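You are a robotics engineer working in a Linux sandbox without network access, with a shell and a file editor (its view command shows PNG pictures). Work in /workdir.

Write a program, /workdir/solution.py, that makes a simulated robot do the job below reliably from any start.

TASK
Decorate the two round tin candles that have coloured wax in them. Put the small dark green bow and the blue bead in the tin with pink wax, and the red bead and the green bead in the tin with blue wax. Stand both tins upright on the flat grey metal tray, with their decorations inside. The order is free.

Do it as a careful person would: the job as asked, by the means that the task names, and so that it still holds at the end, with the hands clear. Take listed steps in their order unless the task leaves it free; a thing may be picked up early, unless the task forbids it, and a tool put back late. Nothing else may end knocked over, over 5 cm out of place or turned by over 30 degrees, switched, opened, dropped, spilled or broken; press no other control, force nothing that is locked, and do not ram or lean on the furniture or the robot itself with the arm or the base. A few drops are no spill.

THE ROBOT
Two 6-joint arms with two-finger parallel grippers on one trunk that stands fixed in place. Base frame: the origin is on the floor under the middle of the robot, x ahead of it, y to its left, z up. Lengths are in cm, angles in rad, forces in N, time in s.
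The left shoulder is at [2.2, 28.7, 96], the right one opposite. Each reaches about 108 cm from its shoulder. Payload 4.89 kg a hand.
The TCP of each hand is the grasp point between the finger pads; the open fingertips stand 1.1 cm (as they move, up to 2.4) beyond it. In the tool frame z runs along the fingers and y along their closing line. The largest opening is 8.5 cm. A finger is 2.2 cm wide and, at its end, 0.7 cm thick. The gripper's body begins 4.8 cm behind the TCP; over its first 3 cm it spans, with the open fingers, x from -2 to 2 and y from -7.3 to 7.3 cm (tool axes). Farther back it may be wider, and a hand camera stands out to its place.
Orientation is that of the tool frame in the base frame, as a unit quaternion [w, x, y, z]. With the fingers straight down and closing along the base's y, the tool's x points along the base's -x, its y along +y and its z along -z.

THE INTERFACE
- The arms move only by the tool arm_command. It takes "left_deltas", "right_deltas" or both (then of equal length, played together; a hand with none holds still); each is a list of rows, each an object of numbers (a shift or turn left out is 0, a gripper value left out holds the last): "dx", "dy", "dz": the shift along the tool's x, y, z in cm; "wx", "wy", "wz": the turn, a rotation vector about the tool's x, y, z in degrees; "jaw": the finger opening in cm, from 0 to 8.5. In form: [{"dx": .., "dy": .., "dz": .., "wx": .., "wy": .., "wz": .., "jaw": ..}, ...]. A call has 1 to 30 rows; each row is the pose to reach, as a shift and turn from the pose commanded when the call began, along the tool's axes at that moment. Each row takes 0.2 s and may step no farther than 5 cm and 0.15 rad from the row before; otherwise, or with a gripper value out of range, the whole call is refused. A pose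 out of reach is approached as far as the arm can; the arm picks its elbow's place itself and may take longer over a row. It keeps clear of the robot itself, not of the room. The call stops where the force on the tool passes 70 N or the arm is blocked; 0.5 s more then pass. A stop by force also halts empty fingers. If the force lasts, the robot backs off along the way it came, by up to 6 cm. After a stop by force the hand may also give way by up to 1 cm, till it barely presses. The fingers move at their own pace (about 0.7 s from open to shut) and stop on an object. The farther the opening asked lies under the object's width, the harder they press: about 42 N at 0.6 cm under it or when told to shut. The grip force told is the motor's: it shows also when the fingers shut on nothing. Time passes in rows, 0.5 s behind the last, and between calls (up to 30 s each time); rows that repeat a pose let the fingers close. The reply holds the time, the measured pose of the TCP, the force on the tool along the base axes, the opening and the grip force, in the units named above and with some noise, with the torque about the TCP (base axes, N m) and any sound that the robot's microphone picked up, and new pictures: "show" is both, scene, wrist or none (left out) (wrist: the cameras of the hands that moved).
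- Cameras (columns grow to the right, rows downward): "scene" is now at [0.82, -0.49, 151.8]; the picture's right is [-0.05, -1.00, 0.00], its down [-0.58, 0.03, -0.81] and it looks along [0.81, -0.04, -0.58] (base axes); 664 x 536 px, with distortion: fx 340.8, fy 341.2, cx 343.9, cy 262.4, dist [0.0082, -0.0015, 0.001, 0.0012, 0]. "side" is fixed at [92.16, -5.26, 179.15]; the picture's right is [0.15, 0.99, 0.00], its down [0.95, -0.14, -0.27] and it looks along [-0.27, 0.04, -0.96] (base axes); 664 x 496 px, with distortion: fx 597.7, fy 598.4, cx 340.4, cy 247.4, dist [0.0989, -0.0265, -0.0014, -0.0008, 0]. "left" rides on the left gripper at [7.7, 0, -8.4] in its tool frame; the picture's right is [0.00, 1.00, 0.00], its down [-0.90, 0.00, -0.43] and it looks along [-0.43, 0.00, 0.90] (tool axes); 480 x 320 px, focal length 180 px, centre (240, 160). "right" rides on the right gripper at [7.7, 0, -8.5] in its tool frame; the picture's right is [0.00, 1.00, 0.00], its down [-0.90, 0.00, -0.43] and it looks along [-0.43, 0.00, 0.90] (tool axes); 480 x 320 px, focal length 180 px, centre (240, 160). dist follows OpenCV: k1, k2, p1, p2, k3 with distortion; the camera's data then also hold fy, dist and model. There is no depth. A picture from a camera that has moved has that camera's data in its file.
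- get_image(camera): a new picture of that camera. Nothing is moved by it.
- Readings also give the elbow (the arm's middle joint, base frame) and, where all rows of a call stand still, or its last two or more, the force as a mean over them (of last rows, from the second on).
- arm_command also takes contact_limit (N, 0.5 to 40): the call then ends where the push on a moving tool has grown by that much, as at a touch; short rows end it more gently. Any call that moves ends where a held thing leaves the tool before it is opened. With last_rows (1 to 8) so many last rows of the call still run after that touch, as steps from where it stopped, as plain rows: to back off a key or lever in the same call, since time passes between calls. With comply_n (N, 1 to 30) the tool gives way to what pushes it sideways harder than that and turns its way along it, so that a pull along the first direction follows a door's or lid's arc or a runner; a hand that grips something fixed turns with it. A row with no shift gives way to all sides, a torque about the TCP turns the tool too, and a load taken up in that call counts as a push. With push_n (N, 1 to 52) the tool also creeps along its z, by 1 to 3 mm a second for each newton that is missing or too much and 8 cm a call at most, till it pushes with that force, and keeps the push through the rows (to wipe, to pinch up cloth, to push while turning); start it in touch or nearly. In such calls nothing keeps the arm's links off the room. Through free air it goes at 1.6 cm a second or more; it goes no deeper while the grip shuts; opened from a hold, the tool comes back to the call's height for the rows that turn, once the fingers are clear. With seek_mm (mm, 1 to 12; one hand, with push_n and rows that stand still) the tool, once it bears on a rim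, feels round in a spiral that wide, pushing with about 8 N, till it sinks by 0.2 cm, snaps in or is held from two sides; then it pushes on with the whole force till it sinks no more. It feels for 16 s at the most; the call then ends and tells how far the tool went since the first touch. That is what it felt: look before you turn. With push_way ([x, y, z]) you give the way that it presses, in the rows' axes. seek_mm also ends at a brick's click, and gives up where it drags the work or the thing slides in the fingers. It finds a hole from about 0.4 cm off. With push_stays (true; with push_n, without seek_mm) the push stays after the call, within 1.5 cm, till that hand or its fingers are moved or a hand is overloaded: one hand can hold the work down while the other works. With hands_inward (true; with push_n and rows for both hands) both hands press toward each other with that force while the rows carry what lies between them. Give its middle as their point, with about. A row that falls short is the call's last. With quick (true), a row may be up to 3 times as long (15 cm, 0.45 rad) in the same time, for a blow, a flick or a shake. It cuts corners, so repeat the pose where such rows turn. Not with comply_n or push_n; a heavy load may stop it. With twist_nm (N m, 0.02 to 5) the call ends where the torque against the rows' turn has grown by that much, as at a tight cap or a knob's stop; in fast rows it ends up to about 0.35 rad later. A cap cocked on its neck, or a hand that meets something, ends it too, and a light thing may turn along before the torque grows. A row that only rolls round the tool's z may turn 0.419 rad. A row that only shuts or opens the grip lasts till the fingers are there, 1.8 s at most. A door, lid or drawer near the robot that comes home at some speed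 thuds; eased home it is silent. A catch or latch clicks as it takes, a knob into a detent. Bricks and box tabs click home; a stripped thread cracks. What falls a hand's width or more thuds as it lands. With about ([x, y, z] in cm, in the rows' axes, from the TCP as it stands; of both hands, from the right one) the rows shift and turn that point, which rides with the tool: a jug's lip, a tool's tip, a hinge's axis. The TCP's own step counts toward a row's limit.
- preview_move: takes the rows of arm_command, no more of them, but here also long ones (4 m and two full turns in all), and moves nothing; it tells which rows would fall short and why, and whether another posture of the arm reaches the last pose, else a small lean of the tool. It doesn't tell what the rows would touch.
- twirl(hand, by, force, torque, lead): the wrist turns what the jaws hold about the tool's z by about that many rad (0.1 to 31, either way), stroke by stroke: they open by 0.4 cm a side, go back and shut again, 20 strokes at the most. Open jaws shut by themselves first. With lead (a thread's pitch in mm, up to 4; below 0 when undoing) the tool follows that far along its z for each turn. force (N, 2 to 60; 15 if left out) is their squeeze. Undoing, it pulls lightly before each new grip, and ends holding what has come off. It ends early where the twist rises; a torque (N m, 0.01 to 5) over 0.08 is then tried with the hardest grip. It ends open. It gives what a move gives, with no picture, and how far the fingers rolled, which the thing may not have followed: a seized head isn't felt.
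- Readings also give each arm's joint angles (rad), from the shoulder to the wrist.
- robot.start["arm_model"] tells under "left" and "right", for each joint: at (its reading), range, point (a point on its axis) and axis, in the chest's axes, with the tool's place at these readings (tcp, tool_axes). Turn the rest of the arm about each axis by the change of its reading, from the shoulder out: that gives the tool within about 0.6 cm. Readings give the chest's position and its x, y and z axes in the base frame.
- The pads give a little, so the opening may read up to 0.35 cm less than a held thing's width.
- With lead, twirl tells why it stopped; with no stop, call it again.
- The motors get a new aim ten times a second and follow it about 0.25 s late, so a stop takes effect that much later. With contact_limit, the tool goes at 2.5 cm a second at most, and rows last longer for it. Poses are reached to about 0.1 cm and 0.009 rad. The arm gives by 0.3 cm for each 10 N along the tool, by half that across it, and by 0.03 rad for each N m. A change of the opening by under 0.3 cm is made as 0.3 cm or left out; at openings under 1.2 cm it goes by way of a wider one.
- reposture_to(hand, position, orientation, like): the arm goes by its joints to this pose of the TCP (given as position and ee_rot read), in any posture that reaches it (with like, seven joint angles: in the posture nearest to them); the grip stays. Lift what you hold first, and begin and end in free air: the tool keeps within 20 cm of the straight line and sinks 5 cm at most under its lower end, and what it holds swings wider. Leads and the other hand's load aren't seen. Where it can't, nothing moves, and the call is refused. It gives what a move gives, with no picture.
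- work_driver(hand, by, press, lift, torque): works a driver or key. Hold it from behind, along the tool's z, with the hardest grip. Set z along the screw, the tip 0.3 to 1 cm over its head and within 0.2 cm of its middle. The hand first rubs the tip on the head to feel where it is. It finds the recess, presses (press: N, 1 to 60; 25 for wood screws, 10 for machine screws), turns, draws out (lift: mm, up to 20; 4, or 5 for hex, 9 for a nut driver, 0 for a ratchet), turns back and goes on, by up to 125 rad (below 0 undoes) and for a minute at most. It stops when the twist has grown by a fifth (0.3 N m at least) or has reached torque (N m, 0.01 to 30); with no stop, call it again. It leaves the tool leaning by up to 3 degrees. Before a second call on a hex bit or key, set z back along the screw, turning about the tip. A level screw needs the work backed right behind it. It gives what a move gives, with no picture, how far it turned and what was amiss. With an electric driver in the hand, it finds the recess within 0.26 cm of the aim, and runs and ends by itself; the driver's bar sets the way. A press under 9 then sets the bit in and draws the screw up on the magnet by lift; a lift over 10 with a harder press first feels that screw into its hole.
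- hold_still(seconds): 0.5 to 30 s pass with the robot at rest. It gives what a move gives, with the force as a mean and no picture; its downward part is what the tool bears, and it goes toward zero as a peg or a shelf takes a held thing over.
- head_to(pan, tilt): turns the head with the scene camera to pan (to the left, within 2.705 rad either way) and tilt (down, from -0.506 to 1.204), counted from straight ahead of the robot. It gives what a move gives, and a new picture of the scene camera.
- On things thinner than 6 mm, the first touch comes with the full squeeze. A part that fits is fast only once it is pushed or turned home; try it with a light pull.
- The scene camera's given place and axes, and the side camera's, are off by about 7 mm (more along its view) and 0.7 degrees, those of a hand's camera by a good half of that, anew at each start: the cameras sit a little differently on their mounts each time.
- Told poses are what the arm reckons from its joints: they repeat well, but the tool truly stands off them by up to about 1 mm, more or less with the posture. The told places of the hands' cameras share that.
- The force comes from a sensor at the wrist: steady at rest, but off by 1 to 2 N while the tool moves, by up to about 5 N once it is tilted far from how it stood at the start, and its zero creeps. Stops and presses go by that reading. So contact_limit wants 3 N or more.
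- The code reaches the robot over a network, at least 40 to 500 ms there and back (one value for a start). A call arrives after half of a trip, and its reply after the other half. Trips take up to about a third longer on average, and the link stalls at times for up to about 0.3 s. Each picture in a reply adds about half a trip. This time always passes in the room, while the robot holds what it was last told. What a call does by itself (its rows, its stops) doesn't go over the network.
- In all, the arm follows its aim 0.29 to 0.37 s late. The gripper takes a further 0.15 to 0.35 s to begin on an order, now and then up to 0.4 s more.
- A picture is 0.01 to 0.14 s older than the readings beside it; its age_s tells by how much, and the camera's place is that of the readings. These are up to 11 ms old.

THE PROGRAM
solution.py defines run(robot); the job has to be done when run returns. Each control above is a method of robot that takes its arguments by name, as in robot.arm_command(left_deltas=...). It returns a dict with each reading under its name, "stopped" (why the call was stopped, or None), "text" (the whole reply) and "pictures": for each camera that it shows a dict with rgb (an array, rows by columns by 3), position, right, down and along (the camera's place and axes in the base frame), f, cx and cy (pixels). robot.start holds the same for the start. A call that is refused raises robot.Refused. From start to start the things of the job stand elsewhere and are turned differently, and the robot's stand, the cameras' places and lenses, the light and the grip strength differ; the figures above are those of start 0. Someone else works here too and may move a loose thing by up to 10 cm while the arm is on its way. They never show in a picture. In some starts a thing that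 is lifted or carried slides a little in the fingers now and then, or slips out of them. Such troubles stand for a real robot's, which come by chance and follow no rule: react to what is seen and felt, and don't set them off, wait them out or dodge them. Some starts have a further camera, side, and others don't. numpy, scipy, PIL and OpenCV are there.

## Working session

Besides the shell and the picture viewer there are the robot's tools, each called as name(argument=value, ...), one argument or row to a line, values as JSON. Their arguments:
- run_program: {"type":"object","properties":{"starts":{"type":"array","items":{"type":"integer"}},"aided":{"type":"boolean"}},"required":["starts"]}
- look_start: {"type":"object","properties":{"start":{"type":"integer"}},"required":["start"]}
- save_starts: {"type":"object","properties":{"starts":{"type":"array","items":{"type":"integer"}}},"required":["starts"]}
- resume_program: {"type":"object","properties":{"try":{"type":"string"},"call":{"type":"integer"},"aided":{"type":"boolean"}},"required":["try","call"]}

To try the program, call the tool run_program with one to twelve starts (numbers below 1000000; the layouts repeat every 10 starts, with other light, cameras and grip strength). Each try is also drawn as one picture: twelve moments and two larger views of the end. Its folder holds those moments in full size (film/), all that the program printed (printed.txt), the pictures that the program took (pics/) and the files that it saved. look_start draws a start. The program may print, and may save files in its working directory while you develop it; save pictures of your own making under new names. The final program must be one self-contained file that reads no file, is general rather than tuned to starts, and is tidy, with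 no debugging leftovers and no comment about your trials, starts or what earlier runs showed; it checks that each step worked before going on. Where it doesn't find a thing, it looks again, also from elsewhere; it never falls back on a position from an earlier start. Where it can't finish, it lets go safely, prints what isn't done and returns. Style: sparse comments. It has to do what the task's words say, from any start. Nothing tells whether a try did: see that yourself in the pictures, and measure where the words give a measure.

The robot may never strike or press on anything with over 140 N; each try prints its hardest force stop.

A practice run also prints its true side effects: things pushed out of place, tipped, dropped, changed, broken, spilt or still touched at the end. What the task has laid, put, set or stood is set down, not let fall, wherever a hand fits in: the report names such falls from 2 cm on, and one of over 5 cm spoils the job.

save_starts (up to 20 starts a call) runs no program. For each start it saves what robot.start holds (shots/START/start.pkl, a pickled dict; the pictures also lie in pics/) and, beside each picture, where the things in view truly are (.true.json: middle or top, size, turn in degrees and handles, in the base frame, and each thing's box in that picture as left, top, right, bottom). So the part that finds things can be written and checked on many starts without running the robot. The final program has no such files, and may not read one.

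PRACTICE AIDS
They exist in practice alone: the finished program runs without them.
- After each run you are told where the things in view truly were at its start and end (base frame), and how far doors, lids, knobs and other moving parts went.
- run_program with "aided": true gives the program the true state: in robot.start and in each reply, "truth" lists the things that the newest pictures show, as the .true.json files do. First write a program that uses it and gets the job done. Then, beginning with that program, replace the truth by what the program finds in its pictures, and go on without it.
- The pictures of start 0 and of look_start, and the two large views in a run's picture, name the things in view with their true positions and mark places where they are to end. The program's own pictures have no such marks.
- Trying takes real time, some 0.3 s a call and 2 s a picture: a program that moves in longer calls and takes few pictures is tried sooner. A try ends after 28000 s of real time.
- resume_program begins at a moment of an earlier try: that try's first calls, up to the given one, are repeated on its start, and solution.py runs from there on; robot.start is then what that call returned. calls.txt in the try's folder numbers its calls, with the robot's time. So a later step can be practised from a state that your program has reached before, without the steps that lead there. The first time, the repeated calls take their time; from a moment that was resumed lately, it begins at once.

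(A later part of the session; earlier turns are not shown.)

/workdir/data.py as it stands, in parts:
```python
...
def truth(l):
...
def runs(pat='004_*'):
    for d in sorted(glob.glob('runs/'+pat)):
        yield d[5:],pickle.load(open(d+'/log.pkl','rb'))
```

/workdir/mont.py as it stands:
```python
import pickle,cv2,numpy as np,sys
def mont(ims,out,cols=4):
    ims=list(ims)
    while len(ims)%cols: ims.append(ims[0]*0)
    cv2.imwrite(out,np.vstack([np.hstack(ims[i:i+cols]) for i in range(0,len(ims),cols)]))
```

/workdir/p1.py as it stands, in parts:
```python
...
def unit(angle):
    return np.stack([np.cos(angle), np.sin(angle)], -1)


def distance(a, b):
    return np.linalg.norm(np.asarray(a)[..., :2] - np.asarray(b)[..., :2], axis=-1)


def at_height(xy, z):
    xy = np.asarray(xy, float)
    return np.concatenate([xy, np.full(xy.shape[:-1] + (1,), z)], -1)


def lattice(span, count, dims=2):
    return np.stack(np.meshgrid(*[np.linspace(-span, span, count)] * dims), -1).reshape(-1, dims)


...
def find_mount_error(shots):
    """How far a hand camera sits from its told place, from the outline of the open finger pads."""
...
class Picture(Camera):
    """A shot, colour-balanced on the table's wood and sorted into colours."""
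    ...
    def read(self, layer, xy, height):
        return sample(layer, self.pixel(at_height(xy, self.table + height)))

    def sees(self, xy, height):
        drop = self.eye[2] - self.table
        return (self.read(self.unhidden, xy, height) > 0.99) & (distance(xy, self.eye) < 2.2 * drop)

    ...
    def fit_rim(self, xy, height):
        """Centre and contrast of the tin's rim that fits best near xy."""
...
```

```bash
cd /workdir && cat ev.py && cat explib.py && cat aided1.py && cat data.py && cat solution.py | head -80
```

```text
import sys,time,collections,importlib
from data import *
import cv2
S=importlib.import_module(sys.argv[1])
np.set_printoptions(precision=2,suppress=True,linewidth=170)
def shot(l):
    if 'shot' in l:return l['shot']
    return dict(l['pic'],tcp=l['pose'][0],tool=l['pose'][1],jaw=l['width'],holds_tin=l['tag'].endswith('T') and l['tag'].split()[0] in('lift','carry','over','touch'))
E=collections.defaultdict(list);miss=collections.Counter();tot=collections.Counter();bad=[];maps=[]
def crop(P,c,txt):
    u,v=P.pixel(np.array(c)).astype(int);im=cv2.copyMakeBorder((np.clip(P.rgb,0,1)*255).astype(np.uint8)[...,::-1],60,60,60,60,0)
    u=np.clip(u,0,479);v=np.clip(v,0,319)
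    im=cv2.resize(im[v:v+120,u:u+120],(200,200));cv2.putText(im,txt,(2,12),0,.4,(0,0,255),1);bad.append(im)
for pat in sys.argv[2:]:
  for name,L in runs(pat):
    me={h:S.find_mount_error([shot(l) for l in L if l['hand']==h and l['tag']=='survey'][:4]) for h in('left','right')}
    M=S.TableMap();Ps=[S.Picture(shot(l),me[l['hand']],75.) for l in L]
    for l,P in list(zip(L,Ps))[:40]:
        if l['tag']=='survey':M.add(P)
    t0=time.time();tray=M.find_tray();tt=[t for l in L for t in truth(l) if t[0]=='tray'][0]
    print(name,'tray',tray and (tray.xy-tt[1][:2],round((np.degrees(tray.yaw)-tt[2])%180-90),round(float(tray.score),2)),round(time.time()-t0,1),end=' ')
    maps.append((M.bare*200+M.known*55).astype(np.uint8)[::-1,::-1])
    if tray:
        M.bare[S.box_distance(S.GRID,tray.xy,tray.yaw,S.TRAY_HALF)<0]=1
        print('second',M.find_tray())
    for i,(l,P) in enumerate(zip(L,Ps)):
        T=truth(l);kind='survey' if l['tag']=='survey' else 'close'
        if l['tag']=='park':continue
        tr=[t for t in T if t[0]=='tray']
        if tr:tray=S.Sighting(tr[0][1][:2],np.radians(tr[0][2]+90),1)
        tins=[t[1] for t in T if t[0]=='tin']
        for n in S.WIDTH:
            key='tin' if 'tin' in n else n.split()[0]
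            ts=[t for t in T if t[0]==key]
            s=P.find(n,tray)
            if s:
                d=[np.linalg.norm(s.xy-t[1][:2]) for t in ts]
                if d and min(d)<1.3:
                    t=ts[int(np.argmin(d))]
                    if t[1][2]<76.9 and (key=='tin' or t[1][2]<75.85):
                        e=s.xy-t[1][:2];rad=t[1][:2]-P.eye[:2];rad/=np.linalg.norm(rad)
                        E[key,kind].append([np.hypot(*e),e@rad,abs((np.degrees(s.yaw)-t[2]+90)%180-90) if key=='bow' else 0])
                        if np.hypot(*e)>(.35 if kind=='close' else .9):crop(P,t[1],f'ERR{np.hypot(*e):.1f} {key} {name[9:]}:{i}')
                elif not any(t[1][2]>77 for t in ts):
                    crop(P,np.r_[s.xy,75.6],f'FP {n} {name[9:]}:{i} {s.score:.3f}');miss['FP',n]+=1
        for k,c,_,_ in T:
            if k in('tray','cream') or c[2]>(76.9 if k=='tin' else 75.85):continue
            if not P.sees(c[:2]+S.lattice(3 if k=='tin' else 1.2,3),c[2]-75).all() or S.distance(c,P.eye)>1.3*(P.eye[2]-75):continue
            tot[k,kind]+=1
            ss=[P.find(n,tray) for n in S.WIDTH if k in n]
            if not any(s and S.distance(s.xy,c)<1.3 for s in ss):miss[k,kind]+=1;crop(P,c,f'MISS {k} {name[9:]}:{i}')
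for k in sorted(E):print(k,len(E[k]),'err',np.percentile(np.array(E[k])[:,0],[50,95,100]),'rad',np.mean(E[k],0)[1].round(2),'yaw',np.percentile(np.array(E[k])[:,2],[50,95,100]),'miss',miss[k],'/',tot[k])
print({k:v for k,v in miss.items() if k[0]=='FP'},len(bad))
from mont import mont
if bad:mont(bad[:48],'v/a.png',8)
mont(maps[:12],'v/b.png',3)
import numpy as np, pickle, cv2
from scipy.spatial.transform import Rotation as Rot
BASE={'left':np.array([6.,42.,96.]),'right':np.array([6.,-42.,96.])}
DOWN=np.diag([-1.,1.,-1.])
def orient(yaw=0.,tilt=0.,way=0.):
    ax=np.array([np.sin(way),-np.cos(way),0])
    return Rot.from_rotvec(ax*tilt).as_matrix()@Rot.from_rotvec([0,0,yaw]).as_matrix()@DOWN
def stretch(h,p,R):
    w=np.asarray(p)-24.2*R[:,2]-BASE[h]
    s=1 if h=='left' else -1
    a=np.arctan2(w[1],w[0])+s*np.arcsin(13.4/np.hypot(w[0],w[1]))
    u=np.array([np.cos(a),np.sin(a),0]);n=np.array([-u[1],u[0],0])
    e=np.cross(R[:,2],n);e/=np.linalg.norm(e)
    w=w-10*e
    return np.hypot(w@u,w[2]),a
class X:
    def __init__(s,robot):
        s.r=robot;s.last=robot.start;s.log=[]
    def pose(s,h):
        q=s.last[h+'_ee_rot'];return np.array(s.last[h+'_position']),Rot.from_quat(list(q[1:])+[q[0]]).as_matrix()
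    def rows(s,h,p,R,jaw,step):
        p0,R0=s.pose(h)
        if R is None:R=R0
        d=R0.T@(np.array(p)-p0);w=Rot.from_matrix(R0.T@R).as_rotvec()
        n=int(max(1,np.ceil(np.linalg.norm(d)/step),np.ceil(np.linalg.norm(w)/0.14)))
        out=[]
        for i in range(1,n+1):
            r=dict(zip(['dx','dy','dz','wx','wy','wz'],map(float,np.r_[d,np.degrees(w)]*i/n)))
            if jaw is not None:r['jaw']=jaw
            out.append(r)
        return out
    def go(s,h,p,R=None,jaw=None,step=4,hold=1,**k):
        while True:
            rows=s.rows(h,p,R,jaw,step)
            if len(rows)+hold<=30:break
            s.last=s.r.arm_command(**{h+'_deltas':rows[:20]})
        s.last=s.r.arm_command(**{h+'_deltas':rows+[rows[-1]]*hold},**k)
        return s.last
    def keep(s,h,tag):
        r=s.last
        s.log.append(dict(tag=tag,hand=h,pic=r['pictures'][h],pose=s.pose(h),width=r[h+'_width'],truth=r.get('truth')))
    def save(s):
        pickle.dump(s.log,open('log.pkl','wb'))
import numpy as np, pickle, cv2
from scipy.spatial.transform import Rotation as Rot
BASE={'left':np.array([6.,42.,96.]),'right':np.array([6.,-42.,96.])}
DOWN=np.diag([-1.,1.,-1.])
def orient(yaw=0.,tilt=0.,way=0.):
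    ax=np.array([np.sin(way),-np.cos(way),0])
    return Rot.from_rotvec(ax*tilt).as_matrix()@Rot.from_rotvec([0,0,yaw]).as_matrix()@DOWN
def stretch(h,p,R):
    w=np.asarray(p)-24.2*R[:,2]-BASE[h]
    s=1 if h=='left' else -1
    a=np.arctan2(w[1],w[0])+s*np.arcsin(13.4/np.hypot(w[0],w[1]))
    u=np.array([np.cos(a),np.sin(a),0]);n=np.array([-u[1],u[0],0])
    e=np.cross(R[:,2],n);e/=np.linalg.norm(e)
    w=w-10*e
    return np.hypot(w@u,w[2]),a
class X:
    def __init__(s,robot):
        s.r=robot;s.last=robot.start;s.log=[]
    def pose(s,h):
        q=s.last[h+'_ee_rot'];return np.array(s.last[h+'_position']),Rot.from_quat(list(q[1:])+[q[0]]).as_matrix()
    def rows(s,h,p,R,jaw,step):
        p0,R0=s.pose(h)
        if R is None:R=R0
        d=R0.T@(np.array(p)-p0);w=Rot.from_matrix(R0.T@R).as_rotvec()
        n=int(max(1,np.ceil(np.linalg.norm(d)/step),np.ceil(np.linalg.norm(w)/0.14)))
        out=[]
        for i in range(1,n+1):
            r=dict(zip(['dx','dy','dz','wx','wy','wz'],map(float,np.r_[d,np.degrees(w)]*i/n)))
            if jaw is not None:r['jaw']=jaw
            out.append(r)
        return out
    def go(s,h,p,R=None,jaw=None,step=4,hold=1,**k):
        while True:
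            rows=s.rows(h,p,R,jaw,step)
            if len(rows)+hold<=30:break
            s.last=s.r.arm_command(**{h+'_deltas':rows[:20]})
        s.last=s.r.arm_command(**{h+'_deltas':rows+[rows[-1]]*hold},**k)
        return s.last
    def keep(s,h,tag):
        r=s.last
        s.log.append(dict(tag=tag,hand=h,pic=r['pictures'][h],pose=s.pose(h),width=r[h+'_width'],truth=r.get('truth')))
    def save(s):
        pickle.dump(s.log,open('log.pkl','wb'))
def tip(w): return np.interp(w,[0,1.2,2,3,4,5.6,6.5,7.5,8.5],[2.26,2.28,2.27,2.2,2.11,1.83,1.65,1.32,.94])
def proj(pic,p):
    d=np.asarray(p)-pic['position'];z=d@pic['along']
    return pic['cx']+pic['f']*(d@pic['right'])/z,pic['cy']+pic['f']*(d@pic['down'])/z
def stance(h,p,rel=0,lim=79.5,mx=30):
    for t in range(0,mx+1,2):
        _,a=stretch(h,p,orient());R=orient(a+rel,np.radians(t),a)
        _,a=stretch(h,p,R);R=orient(a+rel,np.radians(t),a)
        if stretch(h,p,R)[0]<lim:return R,t,a
    return None,99,0
PARK={'left':[55,45,97],'right':[55,-45,97]}
def run(robot):
    x=X(robot);K={};yaw={}
    def see(h,tag):
        x.keep(h,tag);pic=x.last['pictures'][h]
        for t in x.last['truth']:
            n=t['name']
            if 'centre' not in t:continue
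            c=np.array(t['centre'])
            if 'bead' in n:n=n.split()[0]
            elif 'bow' in n:n='bow'
            elif 'tray' in n:n='tray'
            elif n=='candle tin' and c[1]>-45:
                old=[k for k in('pinkT','blueT') if k in K and np.linalg.norm(K[k]-c)<3]
                if old:n=old[0]
                else:
                    u,v=proj(pic,c)
                    if not(5<u<475 and 5<v<175):continue
                    col=np.median(pic['rgb'][int(v)-3:int(v)+4,int(u)-3:int(u)+4].reshape(-1,3),0)
                    if col[2]<80:continue
                    n='pinkT' if col[0]>col[2] else 'blueT'
            else:continue
            if n in K and np.linalg.norm(K[n]-c)>0.25:print('   moved',n,K[n],c,t['tilt'],tag)
            K[n]=c;yaw[n]=np.radians(t['yaw'])
    cur=[None]
    def use(h):
        if cur[0] and cur[0]!=h:
            p,R=x.pose(cur[0]);x.go(cur[0],[p[0]-5,p[1],max(p[2],88)]);x.go(cur[0],PARK[cur[0]],orient())
        cur[0]=h
    for h in PARK:x.go(h,PARK[h],orient(),show='wrist');see(h,'park')
    for h,s in(('left',1),('right',-1)):
        use(h)
        for p in[(67,33*s,93),(84,30*s,94),(84,10*s,94),(67,11*s,93)]:
            x.go(h,p,orient(),show='wrist');see(h,'survey')
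    print(K)
    def st(h,r,w):print(w,r['t'],r[h+'_position'],r[h+'_width'],r[h+'_gripper_force'],r[h+'_ft_force'],r['stopped'],r.get('sound'))
    def look(h,n):
        for _ in range(2):
            c=K[n].copy();_,a=stretch(h,c,orient())
            p=np.r_[c[:2]+2*np.array([np.cos(a),np.sin(a)]),82]
            R,t,a=stance(h,p,lim=80.5);x.go(h,p,R,jaw=8.5,show='wrist');see(h,'look '+n)
            if np.linalg.norm(K[n]-c)<1:break
    def pick(h,n):
        for _ in range(3):
            use(h);look(h,n);c=K[n].copy()
            R,t,a=stance(h,c+[0,0,5])
            if n=='bow':
                rel=(yaw[n]-a+np.pi/2)%np.pi-np.pi/2;R,t,a=stance(h,c+[0,0,5],rel)
            w,op,sh,gap,zc={'bow':(1.2,3.2,0,.05,.25),'pinkT':(5.6,7.6,4.6,.4,1.5),'blueT':(5.6,7.6,4.6,.4,1.5)}.get(n,(1.2,3,0,.12,.6))
            z=R[:,2];low=abs(R[2,0])*1.1+abs(R[2,1])*(w/2+.7)
            zt=75+gap+low+tip(w)*-z[2]
            p=np.r_[c[:2],75+zc];p=p+z*(zt-p[2])/z[2]
            x.go(h,p+[0,0,4],R,jaw=op,hold=3,show='wrist');see(h,'hover '+n)
            if np.linalg.norm(K[n]-c)>.5:continue
            r=x.go(h,p,R,step=.4,contact_limit=4,show='wrist');see(h,'down '+n);st(h,r,'down '+n+' tilt %d'%t)
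            r=x.go(h,x.pose(h)[0],R,jaw=sh,hold=5);st(h,r,'shut')
            lift=3.3
            r=x.go(h,p+[0,0,lift],R,step=1,show='wrist');see(h,'lift '+n);st(h,r,'lift')
            if r[h+'_width']>sh+.4:return p-c,R,t,a
    def carry(h,n,g,c,tag):
        off,R0,t,a0=g
        if n.endswith('T'):
            _,a=stretch(h,c+off,R0)
            for _ in range(2):
                Y=Rot.from_rotvec([0,0,a-a0]).as_matrix();R=Y@R0;_,a=stretch(h,c+Y@off,R)
            return c+Y@off,R
        R,t,a=stance(h,c+[0,0,6]);return c+R@R0.T@off,R
    def put(h,n,g,c,z,side=0):
        p,R=carry(h,n,g,np.r_[c[:2],z],n)
        zc=x.pose(h)[0][2]
        pl=p-R[:,0]*3;pl[2]=zc
        r=x.go(h,pl,R,step=2,show='wrist');see(h,'carry '+n);st(h,r,'carry')
        if r['stopped']:
            r=x.go(h,x.pose(h)[0]+[0,0,4],show='wrist');see(h,'lost '+n);return False
        p=p+R[:,0]*side*[1,1,0]
        r=x.go(h,[p[0],p[1],zc],R,step=1,show='wrist');see(h,'over '+n)
        r=x.go(h,p+[0,0,.8],R,step=.4,contact_limit=4,hold=0);st(h,r,'lower')
        r=x.go(h,p-[0,0,1],R,step=.1,contact_limit=3,hold=0,show='wrist');st(h,r,'touch');see(h,'touch '+n)
        w=r[h+'_width'];q=x.pose(h)[0]
        x.go(h,q+[0,0,.05],R,jaw=w+(1.6 if w>3 else .7),hold=5)
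        r=x.go(h,q+[0,0,4.5],R,step=1,show='wrist');see(h,'left '+n)
        look(h,n);print('PUT',n,K[n],'aim',c)
        return True
    def best(*ps):
        o=sorted((max(stance(h,np.r_[p[:2],82])[1] for p in ps),max(np.linalg.norm(p[:2]-BASE[h][:2]) for p in ps),h) for h in BASE)
        return o[0][2],o[0][0]
    def relay():
        c=[np.array([a,b,0.]) for a in range(70,84,2) for b in range(-10,11,2)]
        return max(c,key=lambda p:min(np.linalg.norm(p[:2]-v[:2])-(9 if k=='tray' else 0) for k,v in K.items()))
    try:
      for T,ds in(('pinkT',['bow','blue']),('blueT',['red','green'])):
        for i,d in enumerate(ds):
            for _ in range(4):
                if np.linalg.norm(K[d][:2]-K[T][:2])<2.6:break
                h,t=best(K[d],K[T])
                if t>10:
                    c=relay();h,t=best(K[T],c);g=pick(h,T)
                    if g:put(h,T,g,c,76.3)
                    continue
                g=pick(h,d)
                if g:put(h,d,g,K[T].copy(),76.2+(.25 if d=='bow' else .6),side=(.8,-.8)[i])
      for T,s in(('pinkT',1),('blueT',-1)):
        for _ in range(4):
            ax=np.array([-np.sin(yaw['tray']),np.cos(yaw['tray']),0]);ax*=np.sign(ax[1]);c=K['tray']+5*s*ax
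            if np.linalg.norm(K[T][:2]-c[:2])<2:break
            h,t=best(K[T],c)
            if t>22:c=relay();h,t=best(K[T],c)
            g=pick(h,T)
            if g:put(h,T,g,c,76.4)
      h=cur[0];x.go(h,K['tray']+[5,0,12],orient(),show='wrist');see(h,'end')
    finally:x.save()
import pickle,glob,numpy as np
def truth(l):
    out=[]
    for t in l['truth'] or []:
        n=t['name']
        if 'centre' not in t: continue
        c=np.array(t['centre'])
        if 'bead' in n:n=n.split()[0]
        elif 'bow' in n:n='bow'
        elif n=='cooling tray':n='tray'
        elif n=='candle tin' and not(c[1]<-45 and c[0]>92):n='tin'
        else: continue
        out.append((n,c,t['yaw'],t['tilt']))
    return out
def runs(pat='004_*'):
    for d in sorted(glob.glob('runs/'+pat)):
        yield d[5:],pickle.load(open(d+'/log.pkl','rb'))
import numpy as np, pickle, cv2
from scipy.spatial.transform import Rotation as Rot
BASE={'left':np.array([6.,42.,96.]),'right':np.array([6.,-42.,96.])}
DOWN=np.diag([-1.,1.,-1.])
def orient(yaw=0.,tilt=0.,way=0.):
    ax=np.array([np.sin(way),-np.cos(way),0])
    return Rot.from_rotvec(ax*tilt).as_matrix()@Rot.from_rotvec([0,0,yaw]).as_matrix()@DOWN
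def stretch(h,p,R):
    w=np.asarray(p)-24.2*R[:,2]-BASE[h]
    s=1 if h=='left' else -1
    a=np.arctan2(w[1],w[0])+s*np.arcsin(13.4/np.hypot(w[0],w[1]))
    u=np.array([np.cos(a),np.sin(a),0]);n=np.array([-u[1],u[0],0])
    e=np.cross(R[:,2],n);e/=np.linalg.norm(e)
    w=w-10*e
    return np.hypot(w@u,w[2]),a
class X:
    def __init__(s,robot):
        s.r=robot;s.last=robot.start;s.log=[]
    def pose(s,h):
        q=s.last[h+'_ee_rot'];return np.array(s.last[h+'_position']),Rot.from_quat(list(q[1:])+[q[0]]).as_matrix()
    def rows(s,h,p,R,jaw,step):
        p0,R0=s.pose(h)
        if R is None:R=R0
        d=R0.T@(np.array(p)-p0);w=Rot.from_matrix(R0.T@R).as_rotvec()
        n=int(max(1,np.ceil(np.linalg.norm(d)/step),np.ceil(np.linalg.norm(w)/0.14)))
        out=[]
        for i in range(1,n+1):
            r=dict(zip(['dx','dy','dz','wx','wy','wz'],map(float,np.r_[d,np.degrees(w)]*i/n)))
            if jaw is not None:r['jaw']=jaw
            out.append(r)
        return out
    def go(s,h,p,R=None,jaw=None,step=4,hold=1,**k):
        while True:
            rows=s.rows(h,p,R,jaw,step)
            if len(rows)+hold<=30:break
            s.last=s.r.arm_command(**{h+'_deltas':rows[:20]})
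        s.last=s.r.arm_command(**{h+'_deltas':rows+[rows[-1]]*hold},**k)
        return s.last
    def keep(s,h,tag):
        r=s.last
        s.log.append(dict(tag=tag,hand=h,pic=r['pictures'][h],pose=s.pose(h),width=r[h+'_width'],truth=r.get('truth')))
    def save(s):
        pickle.dump(s.log,open('log.pkl','wb'))
def stance(h,p,rel=0,lim=79.5,mx=30):
    for t in range(0,mx+1,2):
        _,a=stretch(h,p,orient());R=orient(a+rel,np.radians(t),a)
        _,a=stretch(h,p,R);R=orient(a+rel,np.radians(t),a)
        if stretch(h,p,R)[0]<lim:return R,t,a
    return None,99,0
PARK={'left':[42,52,100],'right':[42,-52,100]}
def run(robot):
    x=X(robot);K={}
    def upd():
        for t in x.last['truth']:
            n=t['name']
            if 'centre' in t and t['centre'][0]<99 and abs(t['centre'][1])<45 and any(k in n for k in('bead','bow','tin','tray')):K[(n,round(t['centre'][1]/3) if 'tin' in n else 0)]=np.array(t['centre'])
    upd()
    for h in PARK:x.go(h,PARK[h],orient())
    rng=np.random.default_rng(int(robot.start['left_position'][0]*100))
    for h,s in(('left',1),('right',-1)):
        for p in[(66,33*s,93),(83,30*s,94),(83,10*s,94),(66,11*s,93)]:
            r=x.go(h,p,orient(),show='wrist');x.keep(h,'survey');upd()
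        x.go(h,[66,11*s,84],orient())
        for n,c in list(K.items()):
            if (c[1]>0)!=(s>0):continue
            _,a=stretch(h,c,orient())
            p=np.r_[c[:2]+2*np.array([np.cos(a),np.sin(a)]),82.5]
            R,t,a=stance(h,p,rel=rng.uniform(-.7,.7),lim=80.5)
            r=x.go(h,p,R,show='wrist');x.keep(h,'look '+n[0])
            e=np.linalg.norm(x.pose(h)[0]-p)
            if e>.3:print(n,t,e,r['stopped'])
        x.go(h,[66,20*s,90],orient())
        x.go(h,PARK[h],orient())
    x.save()
```

View /workdir/start0/pics/000_scene.png

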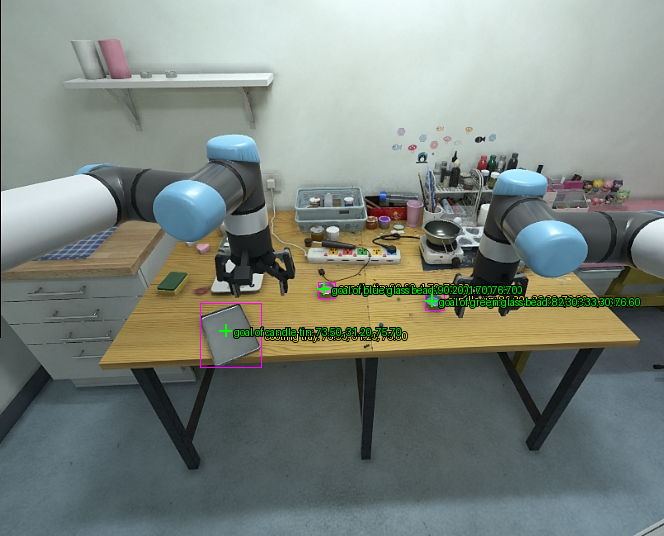

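```bash
cd /workdir && cat mont.py; nproc; ls runs/003_start0 runs/003_start0/film; python3 - <<'E'
from data import *
for n,L in runs('003*'):
    print(n,[(i,l['tag']) for i,l in enumerate(L)])
    print(L[10]['truth'])
    break
E
```

```text
import pickle,cv2,numpy as np,sys
def mont(ims,out,cols=4):
    ims=list(ims)
    while len(ims)%cols: ims.append(ims[0]*0)
    cv2.imwrite(out,np.vstack([np.hstack(ims[i:i+cols]) for i in range(0,len(ims),cols)]))
2
runs/003_start0:
calls.txt
film
film.png
log.pkl
pics
printed.txt
solution.py

runs/003_start0/film:
00_0s.png
01_25s.png
02_53s.png
03_70s.png
04_95s.png
05_123s.png
06_152s.png
07_195s.png
08_243s.png
09_287s.png
10_356s.png
11_422s.png
003_start0 [(0, 'park'), (1, 'park'), (2, 'survey'), (3, 'survey'), (4, 'survey'), (5, 'survey'), (6, 'survey'), (7, 'survey'), (8, 'survey'), (9, 'survey'), (10, 'look bow'), (11, 'hover bow'), (12, 'down bow'), (13, 'lift bow'), (14, 'carry bow'), (15, 'over bow'), (16, 'touch bow'), (17, 'left bow'), (18, 'look bow'), (19, 'look bow'), (20, 'look blue'), (21, 'hover blue'), (22, 'down blue'), (23, 'lift blue'), (24, 'carry blue'), (25, 'over blue'), (26, 'touch blue'), (27, 'left blue'), (28, 'look blue'), (29, 'look blue'), (30, 'look red'), (31, 'hover red'), (32, 'down red'), (33, 'lift red'), (34, 'carry red'), (35, 'over red'), (36, 'touch red'), (37, 'left red'), (38, 'look red'), (39, 'look red'), (40, 'look green'), (41, 'hover green'), (42, 'down green'), (43, 'lift green'), (44, 'carry green'), (45, 'over green'), (46, 'touch green'), (47, 'left green'), (48, 'look green'), (49, 'look green'), (50, 'look pinkT'), (51, 'hover pinkT'), (52, 'down pinkT'), (53, 'lift pinkT'), (54, 'carry pinkT'), (55, 'over pinkT'), (56, 'touch pinkT'), (57, 'left pinkT'), (58, 'look pinkT'),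 (59, 'look pinkT'), (60, 'hover pinkT'), (61, 'down pinkT'), (62, 'lift pinkT'), (63, 'carry pinkT'), (64, 'over pinkT'), (65, 'touch pinkT'), (66, 'left pinkT'), (67, 'look pinkT'), (68, 'look pinkT'), (69, 'hover pinkT'), (70, 'down pinkT'), (71, 'lift pinkT'), (72, 'carry pinkT'), (73, 'over pinkT'), (74, 'touch pinkT'), (75, 'left pinkT'), (76, 'look pinkT'), (77, 'look pinkT'), (78, 'hover pinkT'), (79, 'down pinkT'), (80, 'lift pinkT'), (81, 'look pinkT'), (82, 'hover pinkT'), (83, 'down pinkT'), (84, 'lift pinkT'), (85, 'look pinkT'), (86, 'hover pinkT'), (87, 'down pinkT'), (88, 'lift pinkT'), (89, 'look blueT'), (90, 'hover blueT'), (91, 'down blueT'), (92, 'lift blueT'), (93, 'carry blueT'), (94, 'over blueT'), (95, 'touch blueT'), (96, 'left blueT'), (97, 'look blueT'), (98, 'look blueT'), (99, 'hover blueT'), (100, 'down blueT'), (101, 'lift blueT'), (102, 'look blueT'), (103, 'hover blueT'), (104, 'down blueT'), (105, 'lift blueT'), (106, 'look blueT'), (107, 'hover blueT'), (108, 'down blueT'), (109, 'lift blueT'), (110, 'look blueT'), (111, 'hover blueT'), (112, 'down blueT'), (113, 'lift blueT'), (114, 'look blueT'), (115, 'hover blueT'), (116, 'down blueT'), (117, 'lift blueT'), (118, 'look blueT'), (119, 'hover blueT'), (120, 'down blueT'), (121, 'lift blueT'), (122, 'look blueT'), (123, 'hover blueT'), (124, 'down blueT'), (125, 'lift blueT'), (126, 'look blueT'), (127, 'hover blueT'), (128, 'down blueT'), (129, 'lift blueT'), (130, 'look blueT'), (131, 'hover blueT'), (132, 'down blueT'), (133, 'lift blueT'), (134, 'end')]
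[{'name': 'green resin bow', 'centre': [66.3, -9.6, 75.2], 'size': [2.0, 1.2, 0.5], 'yaw': 121.0, 'tilt': 0, 'foot_top_z': [75.0, 75.5]}, {'name': 'candle tin', 'centre': [90.2, 1.7, 76.3], 'size': [5.8, 5.6, 2.6], 'yaw': 45.0, 'tilt': 0, 'foot_top_z': [75.0, 77.6]}, {'name': 'blue glass bead', 'centre': [73.8, -14.9, 75.7], 'size': [1.4, 1.3, 1.3], 'yaw': 53.0, 'tilt': 0, 'foot_top_z': [75.0, 76.3]}, {'name': 'cooling tray', 'centre': [73.5, 31.2, 75.6], 'size': [13.0, 22.0, 1.2], 'yaw': -63.0, 'tilt': 0, 'foot_top_z': [75.0, 76.2]}, {'name': 'red glass bead', 'centre': [71.2, 5.5, 75.7], 'size': [1.4, 1.3, 1.3], 'yaw': 115.0, 'tilt': 0, 'foot_top_z': [75.0, 76.3]}, {'name': 'candle tin', 'centre': [82.3, -33.3, 76.3], 'size': [5.8, 5.6, 2.6], 'yaw': 172.0, 'tilt': 0, 'foot_top_z': [75.0, 77.6]}, {'name': 'green glass bead', 'centre': [85.4, -22.4, 75.6], 'size': [1.2, 1.1, 1.1], 'yaw': -16.0, 'tilt': 0, 'foot_top_z': [75.0, 76.1]}, {'name': 'cream glass bead', 'centre': [78.0, -25.0, 75.5], 'size': [1.1, 1.0, 1.0], 'yaw': -90.0, 'tilt': 0, 'foot_top_z': [75.0, 76.0]}, {'name': 'glue gun plug', 'centre': [101.3, 3.3, 75.7], 'size': [2.0, 1.4, 3.2], 'yaw': -70.0, 'tilt': 90, 'foot_top_z': [75.0, 76.4]}, {'name': 'glue gun cord', 'centre': [107.6, -7.7, 76.3], 'corners': [[121.6, -0.1, 76.4], [98.2, 2.0, 75.4], [99.9, -9.2, 75.2], [111.9, -14.3, 78.3]], 'top_z': 78.7}, {'name': 'power strip', 'centre': [110.4, -9.2, 76.5], 'size': [36.2, 7.4, 3.0], 'yaw': -95.0, 'tilt': 0, 'foot_top_z': [75.0, 78.0]}, {'name': 'hot plate plug', 'centre': [111.2, -23.0, 79.1], 'size': [5.8, 4.4, 2.1], 'yaw': -95.0, 'tilt': 0, 'foot_top_z': [78.1, 80.2]}]
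```

```bash
cd /workdir && python3 - <<'E'
from data import *
from mont import mont
import cv2
for n,L in runs('003_start1'):
    print([(i,l['tag']) for i,l in enumerate(L)])
    ims=[]
    for i in range(10,26):
        im=np.ascontiguousarray(L[i]['pic']['rgb'][...,::-1]);cv2.putText(im,f"{i} {L[i]['tag']}",(4,16),0,.6,(0,0,255),2);ims.append(im)
    mont(ims,'v/a.png',4)
E
```

```text
[(0, 'park'), (1, 'park'), (2, 'survey'), (3, 'survey'), (4, 'survey'), (5, 'survey'), (6, 'survey'), (7, 'survey'), (8, 'survey'), (9, 'survey'), (10, 'look bow'), (11, 'hover bow'), (12, 'down bow'), (13, 'lift bow'), (14, 'carry bow'), (15, 'over bow'), (16, 'touch bow'), (17, 'left bow'), (18, 'look bow'), (19, 'look blue'), (20, 'hover blue'), (21, 'down blue'), (22, 'lift blue'), (23, 'carry blue'), (24, 'over blue'), (25, 'touch blue'), (26, 'left blue'), (27, 'look blue'), (28, 'look red'), (29, 'hover red'), (30, 'down red'), (31, 'lift red'), (32, 'carry red'), (33, 'over red'), (34, 'touch red'), (35, 'left red'), (36, 'look red'), (37, 'look red'), (38, 'look green'), (39, 'hover green'), (40, 'down green'), (41, 'lift green'), (42, 'carry green'), (43, 'over green'), (44, 'touch green'), (45, 'left green'), (46, 'look green'), (47, 'look pinkT'), (48, 'hover pinkT'), (49, 'down pinkT'), (50, 'lift pinkT'), (51, 'carry pinkT'), (52, 'over pinkT'), (53, 'touch pinkT'), (54, 'left pinkT'), (55, 'look pinkT'), (56, 'look pinkT'), (57, 'hover pinkT'), (58, 'down pinkT'), (59, 'lift pinkT'), (60, 'look pinkT'), (61, 'hover pinkT'), (62, 'down pinkT'), (63, 'lift pinkT'), (64, 'look pinkT'), (65, 'hover pinkT'), (66, 'down pinkT'), (67, 'lift pinkT'), (68, 'look pinkT'), (69, 'hover pinkT'), (70, 'down pinkT'), (71, 'lift pinkT'), (72, 'look pinkT'), (73, 'hover pinkT'), (74, 'down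 pinkT'), (75, 'lift pinkT'), (76, 'look pinkT'), (77, 'hover pinkT'), (78, 'down pinkT'), (79, 'lift pinkT'), (80, 'look pinkT'), (81, 'hover pinkT'), (82, 'down pinkT'), (83, 'lift pinkT'), (84, 'look pinkT'), (85, 'hover pinkT'), (86, 'down pinkT'), (87, 'lift pinkT'), (88, 'look pinkT'), (89, 'hover pinkT'), (90, 'down pinkT'), (91, 'lift pinkT'), (92, 'look blueT'), (93, 'hover blueT'), (94, 'down blueT'), (95, 'lift blueT'), (96, 'carry blueT'), (97, 'over blueT'), (98, 'touch blueT'), (99, 'left blueT'), (100, 'look blueT'), (101, 'look blueT'), (102, 'hover blueT'), (103, 'down blueT'), (104, 'lift blueT'), (105, 'look blueT'), (106, 'hover blueT'), (107, 'down blueT'), (108, 'lift blueT'), (109, 'look blueT'), (110, 'hover blueT'), (111, 'down blueT'), (112, 'lift blueT'), (113, 'look blueT'), (114, 'hover blueT'), (115, 'down blueT'), (116, 'lift blueT'), (117, 'look blueT'), (118, 'hover blueT'), (119, 'down blueT'), (120, 'lift blueT'), (121, 'look blueT'), (122, 'hover blueT'), (123, 'down blueT'), (124, 'lift blueT'), (125, 'look blueT'), (126, 'hover blueT'), (127, 'down blueT'), (128, 'lift blueT'), (129, 'look blueT'), (130, 'hover blueT'), (131, 'down blueT'), (132, 'lift blueT'), (133, 'look blueT'), (134, 'hover blueT'), (135, 'down blueT'), (136, 'lift blueT'), (137, 'end')]
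```

View /workdir/v/a.png

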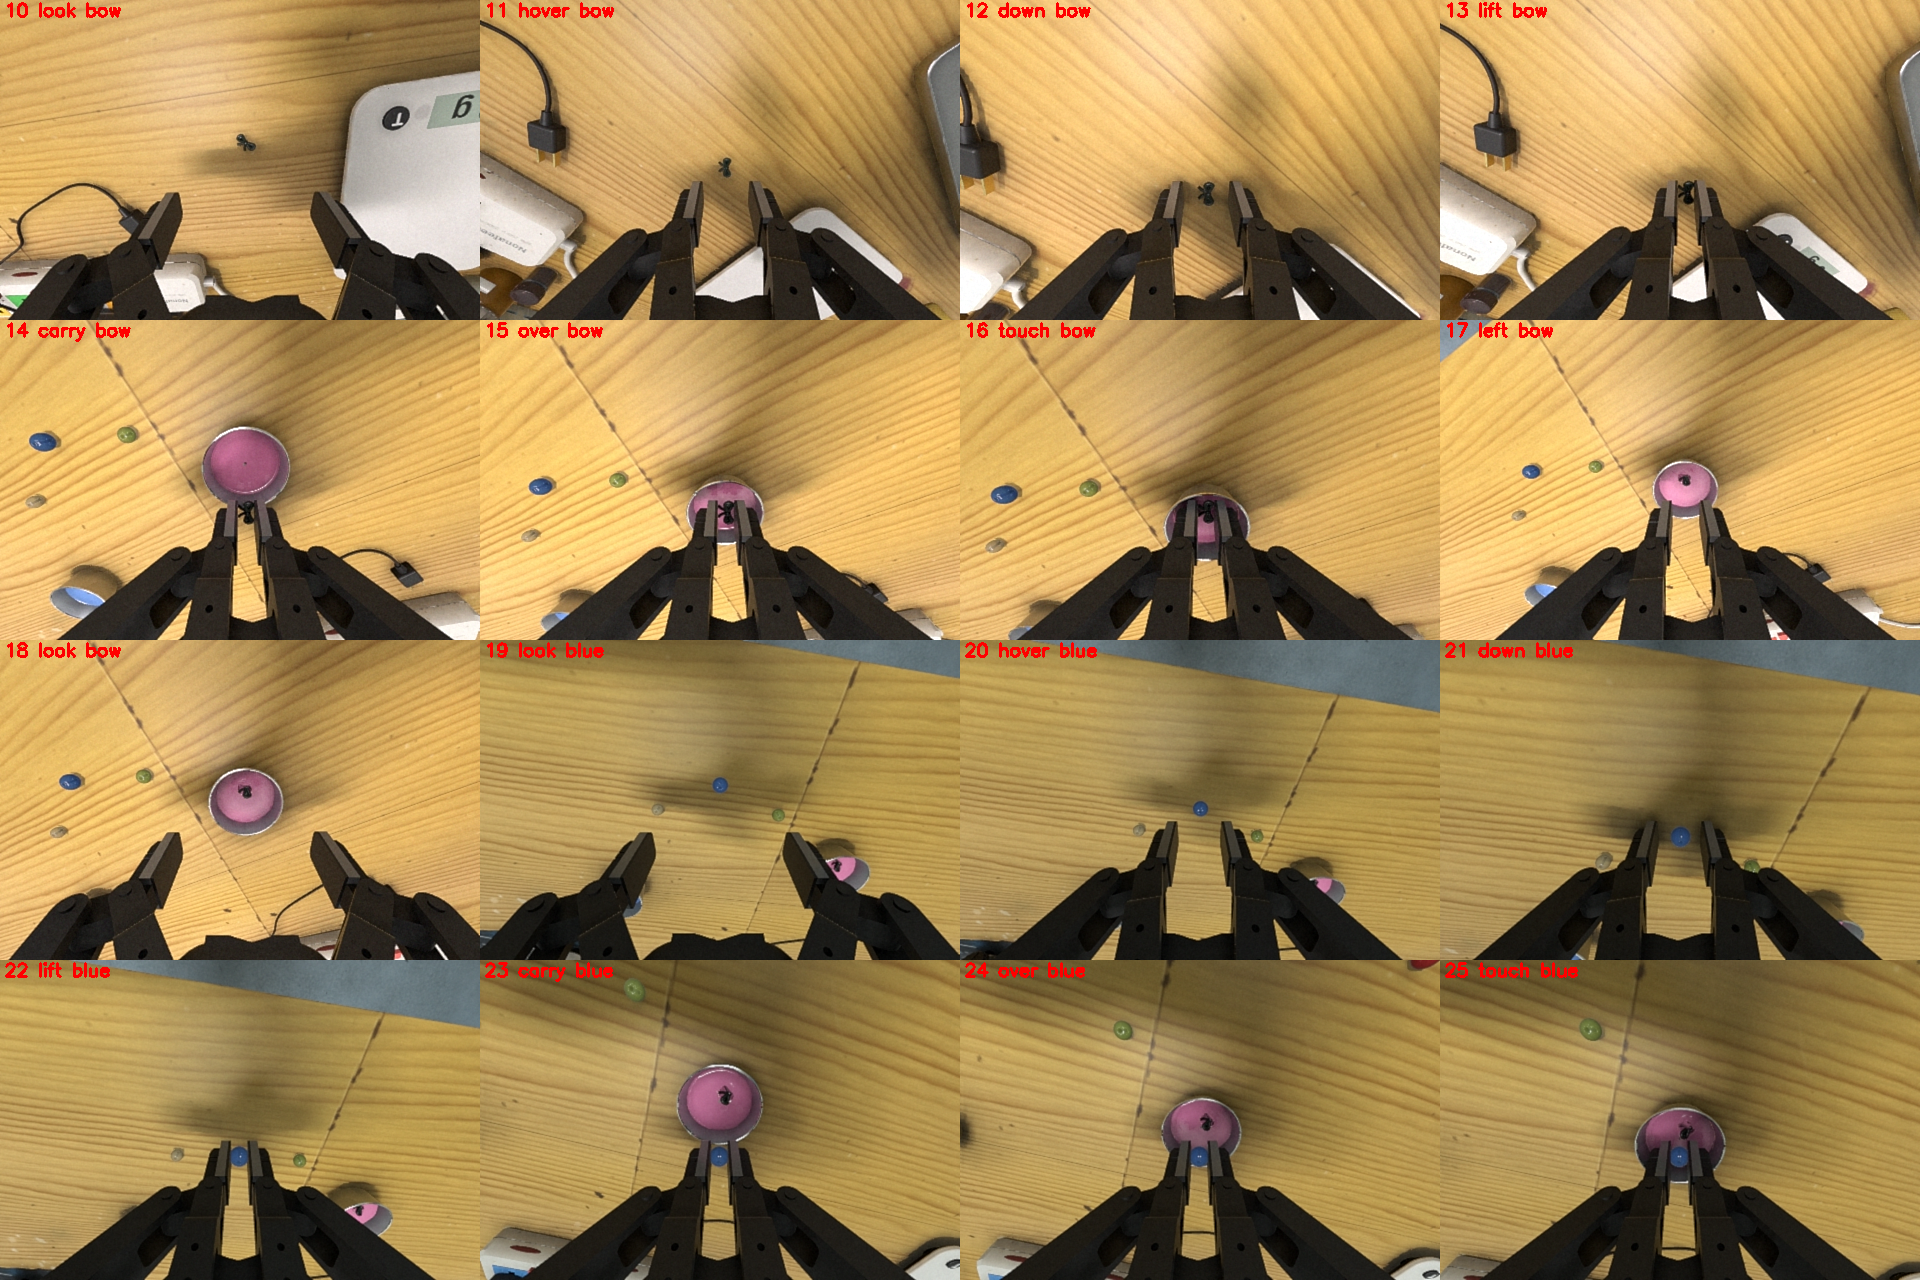

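```bash
cd /workdir && cat > rim.py <<'E'
import p1 as S,numpy as np,itertools
from data import *
def shot(l): return dict(l['pic'],tcp=l['pose'][0],tool=l['pose'][1],jaw=l['width'],holds_tin=False)
C=[]
for name,L in runs('004*'):
    me={h:S.find_mount_error([shot(l) for l in L if l['hand']==h and l['tag']=='survey'][:4]) for h in('left','right')}
    for l in L:
        P=None
        for k,c,_,_ in truth(l):
            if k!='tin':continue
            P=P or S.Picture(shot(l),me[l['hand']],75.)
            if P.sees(c[:2]+S.lattice(3,3),2.6).all() and S.distance(c,P.eye)<1.1*(P.eye[2]-75):C.append((P,c,l['tag']=='survey'))
print(len(C))
for r,h in [(2.75,2.6),(2.75,2.4),(2.75,2.2),(2.7,2.4),(2.8,2.4),(2.65,2.4),(2.85,2.4)]:
    S.TIN_RADIUS=r;E=[]
    for P,c,sv in C:
        xy,s=P.fit_rim(c[:2]+[.4,.3],h);e=xy-c[:2];rad=c[:2]-P.eye[:2];ob=np.linalg.norm(rad)/(P.eye[2]-77.5);rad/=np.linalg.norm(rad)
        E.append([np.hypot(*e),e@rad,ob,s,sv])
    E=np.array(E)
    for sv in(0,1):
        e=E[E[:,4]==sv];print(r,h,sv,len(e),np.percentile(e[:,0],[50,90,100]).round(2),np.polyfit(e[:,2],e[:,1],1).round(2),e[:,3].mean().round(3),e[:,3].min().round(3))
E
time python3 rim.py
```

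```text
86
2.75 2.6 0 32 [0.2  0.3  0.36] [-0.11 -0.1 ] 0.553 0.493
2.75 2.6 1 54 [0.29 0.47 0.63] [-0.33  0.  ] 0.574 0.51
2.75 2.4 0 32 [0.16 1.55 2.02] [-2.32  1.05] 0.519 0.48
2.75 2.4 1 54 [0.21 0.41 0.5 ] [-0.08 -0.06] 0.57 0.507
2.75 2.2 0 32 [0.19 1.56 1.79] [-2.43  1.14] 0.493 0.462
2.75 2.2 1 54 [0.22 0.36 0.42] [ 0.1  -0.05] 0.565 0.501
2.7 2.4 0 32 [0.24 1.52 2.  ] [-1.98  0.75] 0.49 0.458
2.7 2.4 1 54 [0.22 0.43 0.52] [-0.1  -0.07] 0.559 0.517
2.8 2.4 0 32 [0.11 0.16 0.23] [ 0.   -0.05] 0.558 0.502
2.8 2.4 1 54 [0.22 0.31 0.47] [-0.12  0.02] 0.58 0.512
2.65 2.4 0 32 [0.33 1.71 1.95] [-2.2   0.76] 0.477 0.441
2.65 2.4 1 54 [0.3  0.54 0.67] [-0.05 -0.22] 0.552 0.515
2.85 2.4 0 32 [0.09 0.16 0.21] [ 0.07 -0.07] 0.596 0.524
2.85 2.4 1 54 [0.21 0.31 0.47] [ 0.01 -0.05] 0.59 0.52
real	0m20.716s
user	0m20.263s
sys	0m0.704s
```

```bash
cd /workdir && python3 - <<'E'
import re
s=open('rim.py').read()
s=s[:s.index('for r,h in')]+'''
def field(self,xy,height,R):
    spokes = S.unit(np.linspace(0, 2 * np.pi, 48, endpoint=False))
    gap = max(0.18, 2 * np.linalg.norm(S.at_height(xy, self.table + height) - self.eye) / self.focal)
    centres = (xy + S.lattice(2.1,29))[:, None]
    inner, rim, outer = (np.stack([self.read(self.rgb[..., c], centres + spokes * r, height) for c in range(3)], -1) for r in (R - gap, R, R + gap))
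    steps = [np.linalg.norm(rim - side, axis=-1) / (rim.mean(-1) + side.mean(-1) + 0.1) for side in (inner, outer)]
    contrast = sum(step / (step + 0.15) for step in steps) / 2
    seen = self.sees(centres + spokes * (R + gap), height)
    return centres[:,0],(contrast * seen).sum(1) / np.maximum(seen.sum(1), 0.6 * len(spokes))
for r,h in [(2.85,2.4),(2.85,2.5),(2.9,2.4),(2.9,2.3),(2.85,2.3),(2.95,2.4)]:
    S.TIN_RADIUS=r;E=[]
    for P,c,sv in C:
        xy,s=P.fit_rim(c[:2]+[.4,.3],h);e=xy-c[:2];rad=c[:2]-P.eye[:2];ob=np.linalg.norm(rad)/(P.eye[2]-77.5);rad/=np.linalg.norm(rad)
        cs,f=field(P,c[:2]+[.4,.3],h,r);m=s-f[S.distance(cs,c)>.9].max()
        E.append([np.hypot(*e),e@rad,ob,s,sv,m])
    E=np.array(E)
    for sv in(0,1):
        e=E[E[:,4]==sv];print(r,h,sv,len(e),np.percentile(e[:,0],[50,90,100]).round(2),np.polyfit(e[:,2],e[:,1],1).round(2),e[:,3].mean().round(3),e[:,3].min().round(3),'margin',np.percentile(e[:,5],[0,10,50]).round(3))
'''
open('rim.py','w').write(s)
E
python3 rim.py
```

```text
86
2.85 2.4 0 32 [0.09 0.16 0.21] [ 0.07 -0.07] 0.596 0.524 margin [0.064 0.115 0.229]
2.85 2.4 1 54 [0.21 0.31 0.47] [ 0.01 -0.05] 0.59 0.52 margin [0.023 0.044 0.084]
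2.85 2.5 0 32 [0.09 0.17 0.22] [-0.04 -0.03] 0.612 0.536 margin [0.085 0.144 0.25 ]
2.85 2.5 1 54 [0.21 0.38 0.53] [-0.1  -0.05] 0.592 0.521 margin [0.026 0.045 0.084]
2.9 2.4 0 32 [0.07 0.13 0.26] [ 0.05 -0.01] 0.627 0.551 margin [0.099 0.175 0.273]
2.9 2.4 1 54 [0.18 0.31 0.47] [ 0.03 -0.05] 0.593 0.514 margin [0.025 0.049 0.084]
2.9 2.3 0 32 [0.09 0.18 0.3 ] [ 0.16 -0.03] 0.615 0.54 margin [0.09  0.162 0.255]
2.9 2.3 1 54 [0.15 0.36 0.43] [ 0.12 -0.04] 0.593 0.517 margin [0.027 0.049 0.086]
2.85 2.3 0 32 [0.07 0.19 0.3 ] [ 0.16 -0.07] 0.58 0.521 margin [0.042 0.085 0.206]
2.85 2.3 1 54 [0.17 0.35 0.4 ] [ 0.05 -0.02] 0.587 0.519 margin [0.026 0.044 0.088]
2.95 2.4 0 32 [0.08 0.16 0.26] [-0.03  0.04] 0.613 0.52 margin [0.117 0.193 0.258]
2.95 2.4 1 54 [0.14 0.29 0.49] [-0.02  0.  ] 0.586 0.502 margin [0.021 0.042 0.079]
```

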